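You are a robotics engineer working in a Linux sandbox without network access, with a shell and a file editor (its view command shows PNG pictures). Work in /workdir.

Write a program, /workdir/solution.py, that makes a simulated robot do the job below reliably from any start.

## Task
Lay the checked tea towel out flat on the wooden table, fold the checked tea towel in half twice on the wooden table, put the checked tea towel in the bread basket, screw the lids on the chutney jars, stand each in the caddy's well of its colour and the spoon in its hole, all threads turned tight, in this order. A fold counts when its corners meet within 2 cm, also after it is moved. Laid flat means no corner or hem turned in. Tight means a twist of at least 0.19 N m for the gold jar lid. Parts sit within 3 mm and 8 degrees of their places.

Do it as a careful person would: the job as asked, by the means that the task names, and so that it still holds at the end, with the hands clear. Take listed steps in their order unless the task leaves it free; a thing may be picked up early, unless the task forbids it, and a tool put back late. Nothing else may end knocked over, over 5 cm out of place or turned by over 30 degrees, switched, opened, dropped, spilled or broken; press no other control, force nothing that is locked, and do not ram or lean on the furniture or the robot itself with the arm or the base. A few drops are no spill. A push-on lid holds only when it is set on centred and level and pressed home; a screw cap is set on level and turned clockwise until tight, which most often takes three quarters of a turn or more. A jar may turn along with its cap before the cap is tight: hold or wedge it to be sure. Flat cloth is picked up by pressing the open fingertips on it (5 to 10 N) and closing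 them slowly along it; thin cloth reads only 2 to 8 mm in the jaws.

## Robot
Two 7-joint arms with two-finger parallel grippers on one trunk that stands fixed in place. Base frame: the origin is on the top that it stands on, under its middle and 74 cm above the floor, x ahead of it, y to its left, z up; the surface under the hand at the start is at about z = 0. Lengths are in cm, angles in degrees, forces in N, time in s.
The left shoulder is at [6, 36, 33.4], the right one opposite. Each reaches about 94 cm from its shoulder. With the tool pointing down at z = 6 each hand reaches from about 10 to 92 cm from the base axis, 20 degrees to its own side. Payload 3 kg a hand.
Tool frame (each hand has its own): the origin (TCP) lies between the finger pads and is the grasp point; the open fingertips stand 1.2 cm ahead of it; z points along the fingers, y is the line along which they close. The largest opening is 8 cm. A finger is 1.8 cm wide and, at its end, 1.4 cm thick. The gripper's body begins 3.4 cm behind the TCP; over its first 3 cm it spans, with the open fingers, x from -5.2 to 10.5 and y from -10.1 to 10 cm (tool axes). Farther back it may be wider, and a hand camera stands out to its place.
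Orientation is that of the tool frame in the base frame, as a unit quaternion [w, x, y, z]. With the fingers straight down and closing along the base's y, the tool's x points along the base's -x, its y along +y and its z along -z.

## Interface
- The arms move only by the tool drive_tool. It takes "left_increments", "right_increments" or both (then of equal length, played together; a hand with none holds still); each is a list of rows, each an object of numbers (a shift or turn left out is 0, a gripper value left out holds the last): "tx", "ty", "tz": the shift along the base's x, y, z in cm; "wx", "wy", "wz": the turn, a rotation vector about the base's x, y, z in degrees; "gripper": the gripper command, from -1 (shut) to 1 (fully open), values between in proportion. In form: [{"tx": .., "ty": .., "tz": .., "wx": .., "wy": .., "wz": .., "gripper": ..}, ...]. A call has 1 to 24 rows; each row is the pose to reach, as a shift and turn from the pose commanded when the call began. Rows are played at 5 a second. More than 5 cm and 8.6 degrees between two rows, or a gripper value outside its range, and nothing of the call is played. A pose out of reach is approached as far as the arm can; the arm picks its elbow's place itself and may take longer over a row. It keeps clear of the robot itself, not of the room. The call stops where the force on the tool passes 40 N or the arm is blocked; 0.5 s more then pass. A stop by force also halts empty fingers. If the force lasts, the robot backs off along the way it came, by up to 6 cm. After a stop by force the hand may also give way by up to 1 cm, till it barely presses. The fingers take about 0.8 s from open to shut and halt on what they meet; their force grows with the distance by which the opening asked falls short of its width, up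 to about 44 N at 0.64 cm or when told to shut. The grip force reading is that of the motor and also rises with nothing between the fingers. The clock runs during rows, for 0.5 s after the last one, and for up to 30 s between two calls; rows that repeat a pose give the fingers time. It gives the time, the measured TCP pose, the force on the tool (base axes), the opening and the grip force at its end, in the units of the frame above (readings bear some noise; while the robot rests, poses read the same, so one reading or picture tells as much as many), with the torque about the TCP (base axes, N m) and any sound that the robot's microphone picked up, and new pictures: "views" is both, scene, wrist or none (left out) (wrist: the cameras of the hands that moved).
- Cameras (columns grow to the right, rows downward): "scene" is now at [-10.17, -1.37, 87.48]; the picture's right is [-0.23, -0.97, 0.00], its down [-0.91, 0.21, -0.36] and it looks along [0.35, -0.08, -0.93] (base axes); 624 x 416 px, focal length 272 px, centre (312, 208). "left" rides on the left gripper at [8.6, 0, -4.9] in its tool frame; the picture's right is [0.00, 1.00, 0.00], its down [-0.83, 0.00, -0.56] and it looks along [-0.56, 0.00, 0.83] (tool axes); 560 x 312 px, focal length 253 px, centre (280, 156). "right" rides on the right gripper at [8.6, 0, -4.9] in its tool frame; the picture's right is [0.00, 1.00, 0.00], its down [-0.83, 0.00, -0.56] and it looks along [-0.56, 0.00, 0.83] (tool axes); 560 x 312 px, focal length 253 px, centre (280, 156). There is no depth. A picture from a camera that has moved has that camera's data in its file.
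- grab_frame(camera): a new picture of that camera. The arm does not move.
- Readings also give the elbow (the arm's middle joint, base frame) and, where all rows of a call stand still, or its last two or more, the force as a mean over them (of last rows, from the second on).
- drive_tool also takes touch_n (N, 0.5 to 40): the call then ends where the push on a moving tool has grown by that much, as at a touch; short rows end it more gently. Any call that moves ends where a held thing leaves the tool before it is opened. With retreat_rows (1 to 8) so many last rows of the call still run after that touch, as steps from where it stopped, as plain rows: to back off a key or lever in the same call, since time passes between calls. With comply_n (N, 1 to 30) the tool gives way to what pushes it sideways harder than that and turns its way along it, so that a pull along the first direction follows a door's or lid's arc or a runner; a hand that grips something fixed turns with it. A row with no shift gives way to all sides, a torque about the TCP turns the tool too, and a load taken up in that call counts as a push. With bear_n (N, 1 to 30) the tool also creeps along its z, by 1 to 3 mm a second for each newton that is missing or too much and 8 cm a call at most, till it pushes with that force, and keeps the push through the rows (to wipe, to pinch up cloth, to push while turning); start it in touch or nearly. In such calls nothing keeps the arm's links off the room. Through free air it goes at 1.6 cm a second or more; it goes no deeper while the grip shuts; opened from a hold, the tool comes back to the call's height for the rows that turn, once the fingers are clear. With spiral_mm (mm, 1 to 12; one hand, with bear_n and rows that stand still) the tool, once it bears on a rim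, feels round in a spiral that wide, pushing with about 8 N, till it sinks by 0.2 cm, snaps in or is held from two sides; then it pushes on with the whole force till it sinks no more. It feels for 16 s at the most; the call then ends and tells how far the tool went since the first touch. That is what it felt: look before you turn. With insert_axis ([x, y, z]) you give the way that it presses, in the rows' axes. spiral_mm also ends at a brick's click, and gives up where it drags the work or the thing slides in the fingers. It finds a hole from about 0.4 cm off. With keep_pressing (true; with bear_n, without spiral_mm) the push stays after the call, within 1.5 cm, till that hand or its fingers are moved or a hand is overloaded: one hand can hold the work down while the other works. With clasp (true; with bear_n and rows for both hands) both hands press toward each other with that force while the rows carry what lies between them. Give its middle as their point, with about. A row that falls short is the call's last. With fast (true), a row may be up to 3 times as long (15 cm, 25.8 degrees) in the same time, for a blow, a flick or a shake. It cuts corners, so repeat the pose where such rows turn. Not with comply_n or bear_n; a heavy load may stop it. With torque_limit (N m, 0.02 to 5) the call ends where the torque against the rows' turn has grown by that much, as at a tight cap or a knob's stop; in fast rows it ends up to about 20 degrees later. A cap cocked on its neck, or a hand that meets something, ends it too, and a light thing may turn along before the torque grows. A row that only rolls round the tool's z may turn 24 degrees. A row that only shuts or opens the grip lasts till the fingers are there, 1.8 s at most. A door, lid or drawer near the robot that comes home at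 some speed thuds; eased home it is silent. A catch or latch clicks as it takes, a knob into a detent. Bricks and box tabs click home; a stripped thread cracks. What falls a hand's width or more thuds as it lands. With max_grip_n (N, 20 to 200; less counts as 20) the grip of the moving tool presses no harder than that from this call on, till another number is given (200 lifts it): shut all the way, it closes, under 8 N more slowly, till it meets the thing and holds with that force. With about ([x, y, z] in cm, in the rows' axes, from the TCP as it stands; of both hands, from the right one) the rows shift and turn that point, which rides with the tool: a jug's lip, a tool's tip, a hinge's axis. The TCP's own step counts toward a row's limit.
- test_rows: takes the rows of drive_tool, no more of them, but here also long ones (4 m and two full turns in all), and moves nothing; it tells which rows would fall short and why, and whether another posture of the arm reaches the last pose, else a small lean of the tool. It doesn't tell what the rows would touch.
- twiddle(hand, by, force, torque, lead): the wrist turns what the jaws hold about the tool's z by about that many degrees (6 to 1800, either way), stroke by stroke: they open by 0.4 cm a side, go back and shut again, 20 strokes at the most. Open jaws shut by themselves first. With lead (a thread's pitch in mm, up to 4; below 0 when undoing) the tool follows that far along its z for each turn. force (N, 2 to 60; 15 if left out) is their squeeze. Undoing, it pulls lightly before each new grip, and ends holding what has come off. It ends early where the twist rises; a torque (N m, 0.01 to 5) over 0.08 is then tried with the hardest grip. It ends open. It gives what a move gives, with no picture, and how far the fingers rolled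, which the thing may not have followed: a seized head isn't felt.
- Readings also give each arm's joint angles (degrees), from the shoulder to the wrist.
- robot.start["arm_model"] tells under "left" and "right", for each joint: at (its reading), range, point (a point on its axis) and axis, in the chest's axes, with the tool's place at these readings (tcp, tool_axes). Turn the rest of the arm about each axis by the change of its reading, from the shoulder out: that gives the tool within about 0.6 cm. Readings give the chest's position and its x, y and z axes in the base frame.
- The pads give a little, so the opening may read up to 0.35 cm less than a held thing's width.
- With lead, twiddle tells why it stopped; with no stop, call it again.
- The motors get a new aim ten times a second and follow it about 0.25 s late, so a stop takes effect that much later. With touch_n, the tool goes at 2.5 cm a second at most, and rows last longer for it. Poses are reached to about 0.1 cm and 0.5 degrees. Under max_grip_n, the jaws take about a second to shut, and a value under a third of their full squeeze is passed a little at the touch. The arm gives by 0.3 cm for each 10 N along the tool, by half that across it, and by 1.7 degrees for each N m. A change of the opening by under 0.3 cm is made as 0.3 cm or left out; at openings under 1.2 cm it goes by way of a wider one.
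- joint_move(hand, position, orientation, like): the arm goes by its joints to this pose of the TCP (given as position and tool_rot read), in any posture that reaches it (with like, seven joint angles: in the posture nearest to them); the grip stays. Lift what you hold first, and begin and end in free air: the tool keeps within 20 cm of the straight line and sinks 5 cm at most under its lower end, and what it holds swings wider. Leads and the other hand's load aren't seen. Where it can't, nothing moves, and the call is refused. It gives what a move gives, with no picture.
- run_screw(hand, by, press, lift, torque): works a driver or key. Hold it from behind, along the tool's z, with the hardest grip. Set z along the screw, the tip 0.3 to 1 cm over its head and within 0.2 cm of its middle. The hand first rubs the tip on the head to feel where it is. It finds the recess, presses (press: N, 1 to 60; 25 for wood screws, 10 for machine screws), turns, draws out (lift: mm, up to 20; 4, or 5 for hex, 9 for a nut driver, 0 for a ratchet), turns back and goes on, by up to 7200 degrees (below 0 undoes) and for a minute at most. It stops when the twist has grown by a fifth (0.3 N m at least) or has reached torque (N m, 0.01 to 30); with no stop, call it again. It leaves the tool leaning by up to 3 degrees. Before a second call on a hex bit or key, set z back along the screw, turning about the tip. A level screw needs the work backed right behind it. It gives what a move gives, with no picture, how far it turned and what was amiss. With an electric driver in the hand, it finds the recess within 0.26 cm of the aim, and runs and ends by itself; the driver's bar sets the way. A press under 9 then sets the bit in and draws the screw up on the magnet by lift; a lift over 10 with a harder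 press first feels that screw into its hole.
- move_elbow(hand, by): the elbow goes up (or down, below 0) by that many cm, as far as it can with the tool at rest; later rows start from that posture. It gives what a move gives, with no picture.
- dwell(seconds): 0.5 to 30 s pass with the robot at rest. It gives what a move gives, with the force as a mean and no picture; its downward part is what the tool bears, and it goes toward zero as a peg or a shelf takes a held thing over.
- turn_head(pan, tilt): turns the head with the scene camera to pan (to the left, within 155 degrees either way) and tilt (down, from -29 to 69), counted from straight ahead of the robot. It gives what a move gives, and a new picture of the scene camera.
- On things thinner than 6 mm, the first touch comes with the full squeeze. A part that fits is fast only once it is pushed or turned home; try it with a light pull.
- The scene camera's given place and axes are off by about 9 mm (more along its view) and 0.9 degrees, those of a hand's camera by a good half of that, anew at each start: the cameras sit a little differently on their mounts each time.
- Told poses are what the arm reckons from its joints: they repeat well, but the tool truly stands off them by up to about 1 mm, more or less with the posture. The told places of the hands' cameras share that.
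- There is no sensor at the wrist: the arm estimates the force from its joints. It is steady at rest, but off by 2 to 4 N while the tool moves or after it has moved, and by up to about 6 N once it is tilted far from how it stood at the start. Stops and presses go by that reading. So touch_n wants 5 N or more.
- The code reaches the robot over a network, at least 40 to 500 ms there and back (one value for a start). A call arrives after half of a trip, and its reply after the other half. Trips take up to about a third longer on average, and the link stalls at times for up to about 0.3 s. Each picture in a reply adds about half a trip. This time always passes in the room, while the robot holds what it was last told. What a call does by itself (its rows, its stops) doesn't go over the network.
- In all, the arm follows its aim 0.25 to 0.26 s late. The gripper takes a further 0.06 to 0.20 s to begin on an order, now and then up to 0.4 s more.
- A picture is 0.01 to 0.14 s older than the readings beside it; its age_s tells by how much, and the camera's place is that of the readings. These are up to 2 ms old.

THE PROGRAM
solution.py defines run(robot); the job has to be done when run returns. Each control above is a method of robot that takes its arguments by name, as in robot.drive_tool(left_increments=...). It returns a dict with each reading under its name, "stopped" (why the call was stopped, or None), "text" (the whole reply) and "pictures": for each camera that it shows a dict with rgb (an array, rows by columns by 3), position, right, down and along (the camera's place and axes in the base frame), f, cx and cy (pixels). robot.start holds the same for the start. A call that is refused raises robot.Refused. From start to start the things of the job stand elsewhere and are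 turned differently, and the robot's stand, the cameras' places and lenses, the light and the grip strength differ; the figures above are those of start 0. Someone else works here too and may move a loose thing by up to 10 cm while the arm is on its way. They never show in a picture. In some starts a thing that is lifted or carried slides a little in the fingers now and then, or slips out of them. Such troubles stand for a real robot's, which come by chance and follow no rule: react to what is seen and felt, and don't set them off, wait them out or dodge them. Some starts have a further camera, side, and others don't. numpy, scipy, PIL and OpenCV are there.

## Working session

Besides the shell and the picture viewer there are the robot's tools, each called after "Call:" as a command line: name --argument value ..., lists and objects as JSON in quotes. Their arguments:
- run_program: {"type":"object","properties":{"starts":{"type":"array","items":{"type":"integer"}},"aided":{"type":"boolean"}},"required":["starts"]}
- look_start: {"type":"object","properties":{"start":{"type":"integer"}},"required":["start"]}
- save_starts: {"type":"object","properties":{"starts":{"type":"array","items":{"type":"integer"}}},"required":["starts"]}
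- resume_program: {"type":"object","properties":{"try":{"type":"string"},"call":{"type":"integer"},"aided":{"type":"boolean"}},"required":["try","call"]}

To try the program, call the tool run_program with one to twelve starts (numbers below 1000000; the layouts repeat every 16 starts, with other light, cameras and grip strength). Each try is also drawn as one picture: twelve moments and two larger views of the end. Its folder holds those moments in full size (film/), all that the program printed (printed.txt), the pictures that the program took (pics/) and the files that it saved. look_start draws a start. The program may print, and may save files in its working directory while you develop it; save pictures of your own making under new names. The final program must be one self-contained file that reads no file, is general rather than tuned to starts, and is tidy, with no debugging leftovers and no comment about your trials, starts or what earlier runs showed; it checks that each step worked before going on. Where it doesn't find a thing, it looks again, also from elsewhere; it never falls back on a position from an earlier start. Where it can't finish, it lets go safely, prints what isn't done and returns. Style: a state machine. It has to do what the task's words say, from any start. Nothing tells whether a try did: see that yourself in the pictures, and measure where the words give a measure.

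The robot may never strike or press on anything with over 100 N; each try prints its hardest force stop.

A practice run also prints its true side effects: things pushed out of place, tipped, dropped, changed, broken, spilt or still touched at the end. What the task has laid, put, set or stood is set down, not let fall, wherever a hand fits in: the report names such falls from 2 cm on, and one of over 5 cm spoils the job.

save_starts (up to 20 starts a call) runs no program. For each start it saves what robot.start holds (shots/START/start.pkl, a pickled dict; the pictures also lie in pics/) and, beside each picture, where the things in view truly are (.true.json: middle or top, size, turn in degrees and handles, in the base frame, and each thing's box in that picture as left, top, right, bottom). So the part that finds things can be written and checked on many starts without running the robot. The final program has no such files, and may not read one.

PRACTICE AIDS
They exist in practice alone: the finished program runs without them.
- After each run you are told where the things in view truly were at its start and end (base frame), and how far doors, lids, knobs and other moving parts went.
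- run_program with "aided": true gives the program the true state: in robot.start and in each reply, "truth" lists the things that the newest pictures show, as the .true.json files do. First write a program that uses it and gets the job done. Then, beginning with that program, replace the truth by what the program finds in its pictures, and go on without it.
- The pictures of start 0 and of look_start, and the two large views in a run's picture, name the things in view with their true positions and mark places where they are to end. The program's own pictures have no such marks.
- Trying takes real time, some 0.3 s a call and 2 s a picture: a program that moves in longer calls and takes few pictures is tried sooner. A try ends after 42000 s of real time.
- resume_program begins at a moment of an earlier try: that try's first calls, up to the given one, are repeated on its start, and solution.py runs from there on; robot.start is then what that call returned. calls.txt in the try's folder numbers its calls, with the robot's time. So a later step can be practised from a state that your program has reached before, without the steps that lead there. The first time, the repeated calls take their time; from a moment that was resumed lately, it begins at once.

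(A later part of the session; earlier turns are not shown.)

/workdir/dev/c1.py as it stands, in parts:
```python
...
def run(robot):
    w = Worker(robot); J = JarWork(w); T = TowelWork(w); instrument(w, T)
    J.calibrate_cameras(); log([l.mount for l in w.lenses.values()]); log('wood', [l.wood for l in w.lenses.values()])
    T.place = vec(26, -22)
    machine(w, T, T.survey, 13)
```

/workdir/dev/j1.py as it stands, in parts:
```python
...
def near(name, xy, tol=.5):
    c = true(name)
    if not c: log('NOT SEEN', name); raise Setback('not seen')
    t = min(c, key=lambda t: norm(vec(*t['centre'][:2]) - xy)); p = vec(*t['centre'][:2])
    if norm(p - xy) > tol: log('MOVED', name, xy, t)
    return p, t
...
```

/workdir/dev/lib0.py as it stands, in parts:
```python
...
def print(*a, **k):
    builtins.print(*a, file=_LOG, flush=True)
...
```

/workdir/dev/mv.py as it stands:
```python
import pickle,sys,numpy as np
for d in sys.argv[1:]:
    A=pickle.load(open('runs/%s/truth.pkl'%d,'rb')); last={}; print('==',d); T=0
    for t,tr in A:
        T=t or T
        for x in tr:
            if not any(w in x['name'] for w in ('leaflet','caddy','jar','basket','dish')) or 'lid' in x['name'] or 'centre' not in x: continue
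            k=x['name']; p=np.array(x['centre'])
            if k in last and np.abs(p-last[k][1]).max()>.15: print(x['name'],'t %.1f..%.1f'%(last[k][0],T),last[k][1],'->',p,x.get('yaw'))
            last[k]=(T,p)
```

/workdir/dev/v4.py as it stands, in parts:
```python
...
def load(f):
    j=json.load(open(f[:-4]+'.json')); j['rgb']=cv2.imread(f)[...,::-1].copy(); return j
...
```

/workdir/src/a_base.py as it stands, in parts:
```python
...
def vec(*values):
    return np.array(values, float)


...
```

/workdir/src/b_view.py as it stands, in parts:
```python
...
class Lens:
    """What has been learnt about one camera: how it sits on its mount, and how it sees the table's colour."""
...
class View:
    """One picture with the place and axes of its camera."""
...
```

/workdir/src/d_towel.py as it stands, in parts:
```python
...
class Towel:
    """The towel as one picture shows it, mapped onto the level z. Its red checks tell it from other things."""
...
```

```bash
cd /workdir; cat src/h_jars.py
```

```text
# ---------------------------------------------------------------- the jars and the spoon

BENCH = vec(22, 10)  # about the middle between the tray and the caddy
LID_OPENING = 6.5
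THREAD_DEPTH = 0.23  # a lid sinks at least this far as it runs down its thread
SPOON_GRIP_HEIGHT, SPOON_LEAN = 8.3, -40.0
SPOON_WAITS = pose((58, 40), 12, 0, SPOON_LEAN)
OPEN, CAPPED, TIGHT, STOOD = "open", "capped", "tight", "stood"


class JarWork:
    """States for the jars and the spoon. Each one returns the state that follows.

    The spoon stands too close to the jars for a hand to work on them, so the left hand takes it
    first and holds it aside while the right hand closes the jars and stands them in the caddy.
    """

    def __init__(self, worker):
        self.worker = worker
        self.caddy = None
        self.jars = {}  # colour: middle
        self.stage = dict.fromkeys(COLOURS, OPEN)
        self.lids = []  # (middle, level of the top) of the loose lids
        self.loose_height = {}  # colour: the hand's height while it bore on the lid before the first turn
        self.holder = None
        self.spoon_tip = None  # where the held spoon's tip is from the TCP, ahead and to the left
        self.spoon_turn = 0.0
        self.spoon_stood = False
        self.colour = COLOURS[0]  # the jar that is being worked on
        self.taken_at = None  # the pose at which the right hand took what it holds

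    def undone(self):
        steps = [f"screwing the lid on the {c} jar" for c in COLOURS if self.stage[c] in (OPEN, CAPPED)]
        steps += [f"standing the {c} jar in its well" for c in COLOURS if self.stage[c] != STOOD]
        return steps + ([] if self.spoon_stood else ["standing the spoon in its hole"])

    # ---- looking

    def search(self, hand, find, what, first=None):
        """Looks down from one place after another until `find` sees what it is after."""
        places = [(BENCH + vec(*shift), 36) for shift in ((0, 0), (6, -9), (7, 7), (-4, -5), (18, 0))]
        for xy, height in ([first] if first else []) + places:
            try:
                found = find(self.worker.look_down(hand, xy, height, -26.0))
            except Setback:
                continue
            if found is not None:
                return found
        raise Setback(f"{what} is not to be seen")

    def calibrate_cameras(self):
        """Learns how each hand's camera sits, from views of the caddy at several turns and heights."""
        worker = self.worker
        worker.move(left=[pose((45, 10), 32, -20), PARKED["left"]], right=PARKED["right"])
        for hand, side in (("right", 1), ("left", -1)):
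            worker.lenses[hand].mount = np.zeros(6)
            self.caddy = Caddy(*self.search(hand, lambda view: find_empty_wells(view, BENCH, 25), "the caddy"))
            sightings = []
            for yaw, ahead, height, lean in ((140, 0, 23, -22), (105, 5, 34, -30), (90, -3, 23, -24),
                                             (40, -9, 24, -12), (10, 4, 34, -32), (-25, 0, 23, -30)):
                goal = view_pose(self.caddy.centre + ahead * toward(side * yaw), height, side * yaw, lean)
                path = worker.route(hand, goal, 16.0)
                if path is not None:
                    worker.move(**{hand: path})
                    view = worker.view(hand)
                    wells = find_empty_wells(view, self.caddy.centre, 12)
                    sightings += [] if wells is None else [(view, np.array(wells))]
            if len(sightings) < 3 or calibrate(worker.lenses[hand], sightings) > 0.25:
                raise Setback(f"the {hand} camera's views of the caddy don't agree")
            worker.park(hand)

    def take_stock(self, view):
        """Notes where the caddy, the jars and the loose lids are; None unless this view shows them all."""
        lids = find_lids(view, BENCH, 30)
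        caddy = self.caddy_in(view, lids)
        if caddy is None:
            return None
        jars = {c: caddy.wells[c] if self.stage[c] == STOOD else find_open_jar(view, c, BENCH, 30, caddy)
                for c in COLOURS}
        high = [xy for xy, level in lids if level > 5 and all(j is None or norm(xy - j) > 2 for j in jars.values())]
        covered = [c for c in COLOURS if jars[c] is None]
        if len(high) < len(covered) or any(c not in self.jars for c in covered):
            return None
        choice = min(itertools.permutations(high, len(covered)),
                     key=lambda spots: sum(norm(xy - self.jars[c]) ** 0.5 for c, xy in zip(covered, spots)))
        jars.update(zip(covered, choice))
        loose = [(xy, level) for xy, level in lids if all(norm(xy - jar) > 2 for jar in jars.values())]
        stage = {c: CAPPED if c in covered and self.stage[c] == OPEN else self.stage[c] for c in COLOURS}
        stage.update({c: OPEN for c in COLOURS if c not in covered and stage[c] != STOOD})
        if not loose and OPEN in stage.values():
            return None
        self.caddy, self.jars, self.lids, self.stage = caddy, jars, loose, stage
        return True

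    def caddy_in(self, view, lids):
        """The caddy, from its empty wells and from the lids of the jars that stand in it."""
        if STOOD not in self.stage.values():
            wells = find_empty_wells(view, self.caddy.centre, 16)
            return wells and Caddy(*wells)
        top = WELL_FLOOR + CLOSED_JAR_HEIGHT
        tops = [view.ground(view.project(with_height(xy, level)), top) for xy, level in lids if level > 5]
        options = [tops if self.stage[c] == STOOD else
                   [find_well(view, xy) for xy in find_discs(view, c, WELL_FLOOR, 2.1, self.caddy.wells[c], 14)]
                   for c in COLOURS]
        caddies = [Caddy(green, red) for green, red in itertools.product(*options)
                   if green is not None and red is not None and abs(norm(red - green) - 2 * WELL_OFFSET) < 0.5]
        caddies = [caddy for caddy in caddies if caddy.along @ self.caddy.along > 0.5]
        return min(caddies, key=lambda caddy: norm(caddy.centre - self.caddy.centre), default=None)

    def find_caddy(self, hand):
        near = (self.caddy.centre, 24)
        self.caddy = self.search(hand, lambda v: self.caddy_in(v, find_lids(v, BENCH, 30)), "the caddy", near)

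    def find_jar(self, over):
        """Measures where the jar in hand stands, from straight above it."""
        near = self.jars[self.colour]
        view = self.worker.look_down("right", near, 21, over=over)
        if self.stage[self.colour] == OPEN:
            jar = find_open_jar(view, self.colour, near, 2.0, self.caddy)
        else:
            jar = find_lid(view, near, TRAY_FLOOR + CLOSED_JAR_HEIGHT)
        if jar is None:
            raise Setback(f"the {self.colour} jar is no longer where it was")
        self.jars[self.colour] = jar
        return jar

    def posts(self, but):
        """What stands on the table, as upright posts, leaving out the thing at `but`."""
        posts = [(*xy, LID_RADIUS, 6.3) for xy in self.jars.values()] + [(*xy, LID_RADIUS, z) for xy, z in self.lids]
        posts = [post for post in posts if norm(post[:2] - but) > 1.5]
        if norm(self.holder - but) > 1.5:
            posts.append((*self.holder, 1.2, HOLDER_TOP))
        if norm(self.caddy.centre - but) > 6.5:
            posts += [(*(self.caddy.centre + d * self.caddy.along), 4.4, CADDY_TOP) for d in (-4, 0, 4)]
        return posts

    # ---- states

    def choose_step(self):
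        if self.spoon_stood:
            return self.check_result
        if self.spoon_tip is None:
            return self.take_spoon
        if not self.worker.holds("left", 0.4, 1.2):
            self.spoon_tip = None
            raise Setback("the spoon has slipped from the hand")
        if all(stage == STOOD for stage in self.stage.values()):
            return self.stand_spoon
        self.search("right", self.take_stock, "a jar, a lid or the caddy")
        for stage, state, order in ((CAPPED, self.screw_lid, COLOURS), (OPEN, self.cap_jar, COLOURS),
                                    (TIGHT, self.stand_jar, COLOURS[::-1])):
            for self.colour in order:
                if self.stage[self.colour] == stage:
                    return state
        return self.choose_step

    def take_spoon(self):
        worker = self.worker
        worker.park("right")
        self.search("left", self.take_stock, "a jar, a lid or the caddy")
        self.holder = self.search("left", lambda view: find_spoon(view, BENCH, 22), "the spoon")
        square = nearest_turn(heading(self.jars["green"] - self.jars["red"]) - 90, -90, 180)
        yaws = sorted(range(-130, -45, 3), key=lambda yaw: abs(yaw - square) / 100 - min(1.0, clearance(
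            pose(self.holder, SPOON_GRIP_HEIGHT, yaw, SPOON_LEAN), 3, self.posts(self.holder))))
        over = SPOON_TOP + 4
        looks = [view_pose(self.holder + 6.5 * toward(yaw), 26, yaw, SPOON_LEAN) for yaw in yaws]
        yaw = worker.travel("left", looks, over, opening=3.0)[3]
        foot = find_spoon(worker.view("left"), self.holder, 2.5)
        if foot is None:
            raise Setback("the spoon is no longer where it was")

        grasp = pose(foot, SPOON_GRIP_HEIGHT, yaw, SPOON_LEAN)
        worker.move(left=[at_height(backed_off(grasp, 5), over), backed_off(grasp, 5)])
        if not worker.move(left=grasp, step=1.5, touch_n=8):
            worker.move(left=backed_off(grasp, 5))
            raise Setback("something is in the way to the spoon")
        worker.grip("left", 0, max_grip_n=30)
        if not worker.holds("left", 0.4, 1.2):
            worker.grip("left", 3.0)
            worker.move(left=backed_off(grasp, 5))
            raise Setback("the fingers missed the spoon")
        grasp = worker.pose("left")
        self.holder, self.spoon_tip, self.spoon_turn = foot, np.zeros(2), yaw - square
        worker.move(left=shifted(grasp, z=3), step=1.0)
        worker.move(left=[shifted(grasp, z=7), view_pose(foot, grasp[2] + 16.3, yaw, SPOON_LEAN)], step=2.5)
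        socket = find_hole(worker.view("left"), foot, HOLDER_TOP)
        offset = (foot if socket is None else socket) - grasp[:2]
        self.spoon_tip = vec(offset @ toward(yaw), offset @ toward(yaw + 90))
        worker.move(left=[pose((40, 22), 16, yaw, SPOON_LEAN), SPOON_WAITS], step=3.0)
        return self.choose_step

    def take_lid(self, lid, top):
        """Takes a lid by its rim with the right hand, at a turn and lean that keep clear of its neighbours."""
        worker, posts, z = self.worker, self.posts(lid), top + 0.1
        middle = mid_yaw("right", lid)
        grasps = [pose(lid, z, yaw, lean) for yaw in np.arange(middle - 130, middle + 101, 10) for lean in (0, 12, 20)]
        grasps.sort(key=lambda g: abs(g[3] - 110) / 300 + g[4] / 100 - min(0.8, clearance(g, LID_OPENING, posts)))
        worker.travel("right", HUB["right"], over=12, opening=LID_OPENING)
        grasp = next((g for g in grasps[:40] if worker.reaches("right", [at_height(g, z + 9), g])), None)
        if grasp is None:
            raise Setback("the lid is out of reach")
        worker.move(right=at_height(grasp, z + 9))
        lid = find_lid(worker.view("right"), lid, top, reach=1.2)
        if lid is None:
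            raise Setback("the lid is no longer where it was")
        worker.move(right=pose(lid, z + 5, *grasp[3:]))
        if worker.feel_down("right", z - 0.5, step=1.0) > z + 0.75:
            raise Setback("the fingers did not get down beside the lid")
        worker.move(right=shifted(worker.pose("right"), z=0.1))
        self.close_on("lid")
        worker.lift("right", z + 8, step=2.0)

    def close_on(self, what):
        self.worker.grip("right", 0, max_grip_n=200)
        if not self.worker.holds("right", 4.9, 5.7):
            raise Setback(f"the fingers missed the {what}")
        self.taken_at = self.worker.pose("right")

    def let_go(self, z):
        self.worker.grip("right", LID_OPENING + 0.3)
        self.taken_at = None
        self.worker.lift("right", z)

    def cap_jar(self):
        worker = self.worker
        lid, top = min(self.lids, key=lambda found: norm(found[0] - self.jars[self.colour]))
        self.take_lid(lid, top)
        lean, rest = self.taken_at[4], self.taken_at[2] - top + TRAY_FLOOR + JAR_HEIGHT + 0.7
        jar = self.find_jar(over=11)
        worker.travel("right", [pose(jar, rest + 1.8, yaw, lean) for yaw in (90, 50, 130)], over=10)
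        if not rest - 0.9 < worker.feel_down("right", rest - 1.0, step=0.3) < rest + 1.4:
            raise Setback("the lid did not come to rest on the jar")
        self.let_go(11)
        self.stage[self.colour] = CAPPED
        self.loose_height.pop(self.colour, None)
        return self.screw_lid

    def press_on_lid(self, jar):
        """Sets the open fingertips on the lid and bears on it; returns the hand's height."""
        worker, lowest = self.worker, CLOSED_JAR_HEIGHT + FINGERTIP
        starts = [pose(jar, lowest + 2.4, mid_yaw("right", jar) + turn) for turn in (135, 100, 60)]
        worker.travel("right", starts, over=lowest + 2.4, opening=3.6)
        if not lowest - 0.4 < worker.feel_down("right", lowest - 0.5, step=0.4) < lowest + 1.9:
            raise Setback("the fingertips did not meet the lid")
        worker.play({"right": [{"tz": 0.0}] * 6}, bear_n=30)
        return worker.pose("right")[2]

    def turn_lid(self, jar, angle):
        """Turns the lid while the press keeps the jar from turning along, then eases off."""
        worker, sign = self.worker, math.copysign(1, angle)
        worker.play({"right": [{"wz": sign * 10.0 * i} for i in range(1, 5)]}, bear_n=30)
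        drift, count = jar - worker.pose("right")[:2], math.ceil((abs(angle) - 40) / 13)
        rows = [{"wz": (angle - sign * 40) * i / count, "tx": drift[0] * min(1, i / 4), "ty": drift[1] * min(1, i / 4)}
                for i in range(1, count + 1)]
        worker.play({"right": rows}, bear_n=30)

    def ease_off(self):
        self.worker.play({"right": [{"tz": z} for z in (0.5, 1.0, 2.4)]})

    def screw_lid(self):
        """Runs the lid down its thread, then turns on under a firm press till the jar slips on its base."""
        jar = self.find_jar(over=11)
        loose = self.loose_height.setdefault(self.colour, self.press_on_lid(jar))
        for stroke, angle in enumerate((-235, -235, -235, -235)):
            self.turn_lid(jar, angle)
            self.ease_off()
            if loose - self.press_on_lid(jar) > THREAD_DEPTH and stroke > 0:
                self.turn_lid(jar, -60)
                self.worker.play({"right": [{"tz": -0.2, "wz": -6.0 * i} for i in range(-1, 9) if i]})
                self.ease_off()
                self.stage[self.colour] = TIGHT
                return self.choose_step
        self.ease_off()
        return self.reseat_lid

    def reseat_lid(self):
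        """Undoes a lid that would not run down, lifts it off and sets it on anew."""
        worker, jar = self.worker, self.find_jar(over=11)
        for _ in range(3):
            worker.travel("right", pose(jar, 9.3, mid_yaw("right", jar) - 110), over=9.3, opening=3.6)
            worker.feel_down("right", CLOSED_JAR_HEIGHT + FINGERTIP - 0.5, step=0.4)
            self.turn_lid(jar, 200)
            self.ease_off()
        self.lids = [(self.find_jar(over=11), TRAY_FLOOR + JAR_HEIGHT + 0.7)]
        self.stage[self.colour] = OPEN
        return self.cap_jar

    def stand_jar(self):
        worker = self.worker
        self.find_caddy("right")
        jar, well = self.find_jar(over=11), self.caddy.wells[self.colour]
        posts, z = self.posts(jar), TRAY_FLOOR + CLOSED_JAR_HEIGHT - 1.0
        across = nearest_turn(self.caddy.yaw + 90, 160, 180)
        yaws = sorted(np.arange(across - 180, across + 41, 10), key=lambda yaw: abs(yaw - across) / 300 - min(
            0.8, clearance(pose(jar, z, yaw), LID_OPENING, posts)))
        worker.travel("right", [pose(jar, z + 4, yaw) for yaw in yaws], over=z + 4, opening=LID_OPENING)
        if worker.feel_down("right", z, step=1.0) > z + 0.4:
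            raise Setback("the fingers did not get down beside the jar")
        self.close_on("jar")

        seated = self.taken_at[2] - TRAY_FLOOR + WELL_FLOOR
        path = self.way_to_well(jar, well, seated + 3.3, across)
        worker.lift("right", path[0][2], step=1.5)
        worker.move(right=path, step=2.5)
        if worker.feel_down("right", seated - 0.7, step=0.4) > seated + 0.3:
            worker.feel_down("right", seated - 0.7, step=0.3, force=9)
        if worker.pose("right")[2] > seated + 1.2:
            raise Setback("the jar did not slide into its well")
        worker.move(right=shifted(worker.pose("right"), z=0.1))
        self.let_go(12)
        view = worker.look_down("right", well, 21, over=12)
        if find_lid(view, well, WELL_FLOOR + CLOSED_JAR_HEIGHT, reach=1.0) is None:
            self.jars[self.colour] = well
            raise Setback("the jar does not stand in its well")
        self.stage[self.colour] = STOOD
        return self.choose_step

    def way_to_well(self, jar, well, z, across):
        """Poses that carry a jar low round the other jar, or else over it."""
        other = next(xy for colour, xy in self.jars.items() if colour != self.colour)
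        side = toward(self.caddy.yaw) * math.copysign(1, (jar - well) @ toward(self.caddy.yaw))
        for corners in ([well + 7 * side], [jar - 7 * side, well + 7 * side]):
            points = [jar] + corners + [well]
            line = np.concatenate([np.linspace(a, b, 20) for a, b in zip(points, points[1:])])
            if np.linalg.norm(line - other, axis=1).min() > 2 * LID_RADIUS + 1.0:
                break
        else:
            points, z = [jar, well], z + 3.6
        return [pose(jar, z, self.taken_at[3])] + [pose(xy, z, across) for xy in points[1:]]

    def stand_spoon(self):
        worker = self.worker
        worker.park("right")
        seated, depth = SPOON_GRIP_HEIGHT - TRAY_FLOOR + WELL_FLOOR, CADDY_TOP - WELL_FLOOR
        worker.travel("left", pose((38, 20), 17, -90, SPOON_LEAN), over=14, step=3.0)
        yaws = sorted(range(-150, -45, 3), key=lambda yaw: abs(yaw - self.caddy.yaw - self.spoon_turn))
        yaw = next((yaw for yaw in yaws if worker.reaches("left", [
            view_pose(self.caddy.hole, 25.5, yaw, SPOON_LEAN), pose(self.caddy.hole, seated, yaw, SPOON_LEAN)])), None)
        if yaw is None:
            raise Setback("the spoon's hole is out of reach")

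        def hole_in(view):
            caddy = self.caddy_in(view, find_lids(view, BENCH, 30))
            self.caddy = caddy or self.caddy
            return caddy and (caddy.hole, find_hole(view, caddy.hole, CADDY_TOP - 0.1))

        for height in (34, 25.5):
            worker.travel("left", view_pose(self.caddy.hole, height, yaw, SPOON_LEAN), over=16, step=3.0)
            found = hole_in(worker.view("left"))
        if found is None:
            raise Setback("the caddy is not to be seen")
        hole = found[0] if found[1] is None else (found[0] + found[1]) / 2
        aim = hole - self.spoon_tip[0] * toward(yaw) - self.spoon_tip[1] * toward(yaw + 90)

        worker.move(left=[pose(aim, seated + 8, yaw, SPOON_LEAN)], step=2.5)
        highest = 0.0
        for shift in [np.zeros(2)] + [r * toward(yaw + a) for r in (0.3, 0.6) for a in (0, 180, 90, 270, 45, 225)]:
            worker.move(left=pose(aim + shift, max(highest, seated + depth + 0.8) + 0.7, yaw, SPOON_LEAN), step=2.0)
            z = worker.feel_down("left", seated - 0.5, step=0.3)
            highest = max(highest, z)
            if z < max(seated + 1.0, highest - 1.2):
                break
            worker.lift("left", z + 1.0)
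        else:
            worker.lift("left", 17)
            raise Setback("the spoon did not find its hole")
        worker.grip("left", 3.0)
        self.spoon_tip, self.spoon_stood = None, True
        away = backed_off(worker.pose("left"), 4.5)
        worker.move(left=[away, at_height(away, SPOON_TOP + 4)], step=2.0)
        return self.check_result

    def check_result(self):
        self.find_caddy("left")
        view = self.worker.look_down("left", self.caddy.hole + 2.0 * toward(self.caddy.yaw), 28, over=17)
        self.spoon_stood = spoon_stands(view, self.caddy.hole)
        if not self.spoon_stood:
            raise Setback("the spoon does not stand in its hole")
        return None

    def recover(self):
        """Puts back what the right hand still holds, and gets it clear."""
        worker = self.worker
        if self.taken_at is not None and worker.holds("right", 4.5, 5.7):
            worker.travel("right", shifted(self.taken_at, z=2.5), over=self.taken_at[2] + 7, step=2.5)
            worker.feel_down("right", self.taken_at[2] - 1.0, step=0.4)
        if worker.pose("right")[2] < 12:
            self.let_go(12)
        self.taken_at = None


def backed_off(p, distance):
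    """The pose that lies this far back along the fingers."""
    return np.r_[p[:3] - distance * rotation(p).apply([0, 0, 1]), p[3:]]
```

```bash
cd /workdir
cat dev/env.py dev/data.py; cat > /tmp/s.py <<'E'
exec(open('/workdir/dev/env.py').read())
import pickle,time
for s in range(16):
    st=pickle.load(open('/workdir/shots/%d/start.pkl'%s,'rb')); t0=time.time()
    v=View(st['pictures']['scene'],Lens()); T=Towel(v,vec(37,-20),55,last_row=999)
    print(s,list(st['pictures']),st['left_position'],st['right_position'],T.found and (T.centre.round(1),round(T.area)),round(time.time()-t0,1))
E
python3 /tmp/s.py
```

```text
import sys,glob; sys.path.insert(0,'/workdir/dev')
from data import pics,grid
for _f in sorted(glob.glob('/workdir/src/[a-y]_*.py')): exec(compile(open(_f).read(),_f,'exec'))
np.set_printoptions(precision=2,suppress=True,linewidth=200)
def tt(T,name): return [t for t in T if name in t['name'] and 'centre' in t]
import json,pickle,glob,os,re,numpy as np,cv2
def pics(d):
    """[(name, picture dict, truth list)]"""
    times={int(l.split()[0]):float(l.split()[1]) for l in open(d+'/calls.txt') if l[0].isdigit()}
    T=pickle.load(open(d+'/truth.pkl','rb')) if os.path.exists(d+'/truth.pkl') else None
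    out=[]
    for f in sorted(glob.glob(d+'/pics/*.png')):
        n=os.path.basename(f)[:-4]; k=int(n.split('_')[0])
        if k==0: continue
        j=json.load(open(f[:-4]+'.json')); j['rgb']=cv2.imread(f)[...,::-1].copy()
        out.append([n,j,None,k])
    if T:
        G=[t[1] for t in T if t[0] is None]
        if len(G)==len(out)-1 and len(out)>10: G.insert(10,G[9])
        for o,g in zip(out,G): o[2]=g
    return [o[:3] for o in out]
def grid(ims,cols,out,labels=None):
    h=max(i.shape[0] for i in ims); w=max(i.shape[1] for i in ims); R=(len(ims)+cols-1)//cols
    M=np.zeros((R*h,cols*w,3),np.uint8)
    for k,i in enumerate(ims):
        if i.ndim==2: i=np.dstack([i]*3)
        i=np.ascontiguousarray(np.clip(i,0,255).astype(np.uint8)[...,::-1])
        if labels: cv2.putText(i,str(labels[k]),(2,11),0,.4,(255,255,0))
        M[k//cols*h:k//cols*h+i.shape[0],k%cols*w:k%cols*w+i.shape[1]]=i
    cv2.imwrite(out,M)
0 ['scene', 'right', 'left'] [57.15, -4.31, 31.3] [38.83, -54.85, 25.78] (array([ 27.1, -28.3]), 391) 0.3
1 ['scene', 'right', 'left'] [62.87, -1.21, 35.0] [41.54, -52.7, 29.76] (array([ 24.2, -26.2]), 379) 0.2
2 ['scene', 'right', 'left', 'side'] [55.11, -9.61, 31.75] [34.82, -44.23, 28.52] (array([ 27.4, -27.1]), 359) 0.2
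3 ['scene', 'right', 'left'] [51.78, -1.94, 27.07] [33.89, -41.95, 34.75] (array([ 27.8, -27.6]), 390) 0.2
4 ['scene', 'right', 'left', 'side'] [57.44, -6.66, 33.42] [39.62, -50.41, 33.58] (array([ 25.7, -28. ]), 372) 0.2
5 ['scene', 'right', 'left'] [59.44, -10.19, 26.85] [35.25, -50.27, 34.83] (array([ 23.1, -26.5]), 374) 0.2
6 ['scene', 'right', 'left', 'side'] [58.53, -1.26, 25.66] [43.79, -50.94, 33.67] (array([ 26.8, -27.1]), 361) 0.2
7 ['scene', 'right', 'left', 'side'] [60.0, -4.79, 32.57] [38.43, -55.23, 25.67] (array([ 24.8, -25.7]), 386) 0.2
8 ['scene', 'right', 'left', 'side'] [63.22, -1.5, 33.46] [43.54, -48.34, 34.28] (array([ 27. , -25.4]), 367) 0.2
9 ['scene', 'right', 'left'] [59.13, -11.47, 27.53] [42.18, -51.18, 35.19] (array([ 26.3, -26.3]), 383) 0.2
10 ['scene', 'right', 'left'] [59.93, -1.86, 26.87] [41.59, -55.47, 32.98] (array([ 27.6, -26.5]), 386) 0.2
11 ['scene', 'right', 'left'] [55.21, -9.21, 30.63] [45.09, -48.46, 32.06] (array([ 24.2, -26. ]), 381) 0.2
12 ['scene', 'right', 'left'] [48.28, -4.76, 25.57] [44.14, -52.39, 33.04] (array([ 26.7, -25.2]), 384) 0.2
13 ['scene', 'right', 'left', 'side'] [55.18, -9.46, 29.26] [41.69, -52.6, 26.26] (array([ 23.8, -26.6]), 368) 0.2
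14 ['scene', 'right', 'left'] [54.31, -10.66, 32.61] [44.58, -52.29, 28.89] (array([ 24.5, -24.8]), 379) 0.2
15 ['scene', 'right', 'left'] [60.63, -8.53, 24.56] [38.76, -52.05, 28.71] (array([ 28.5, -27.3]), 406) 0.2
```

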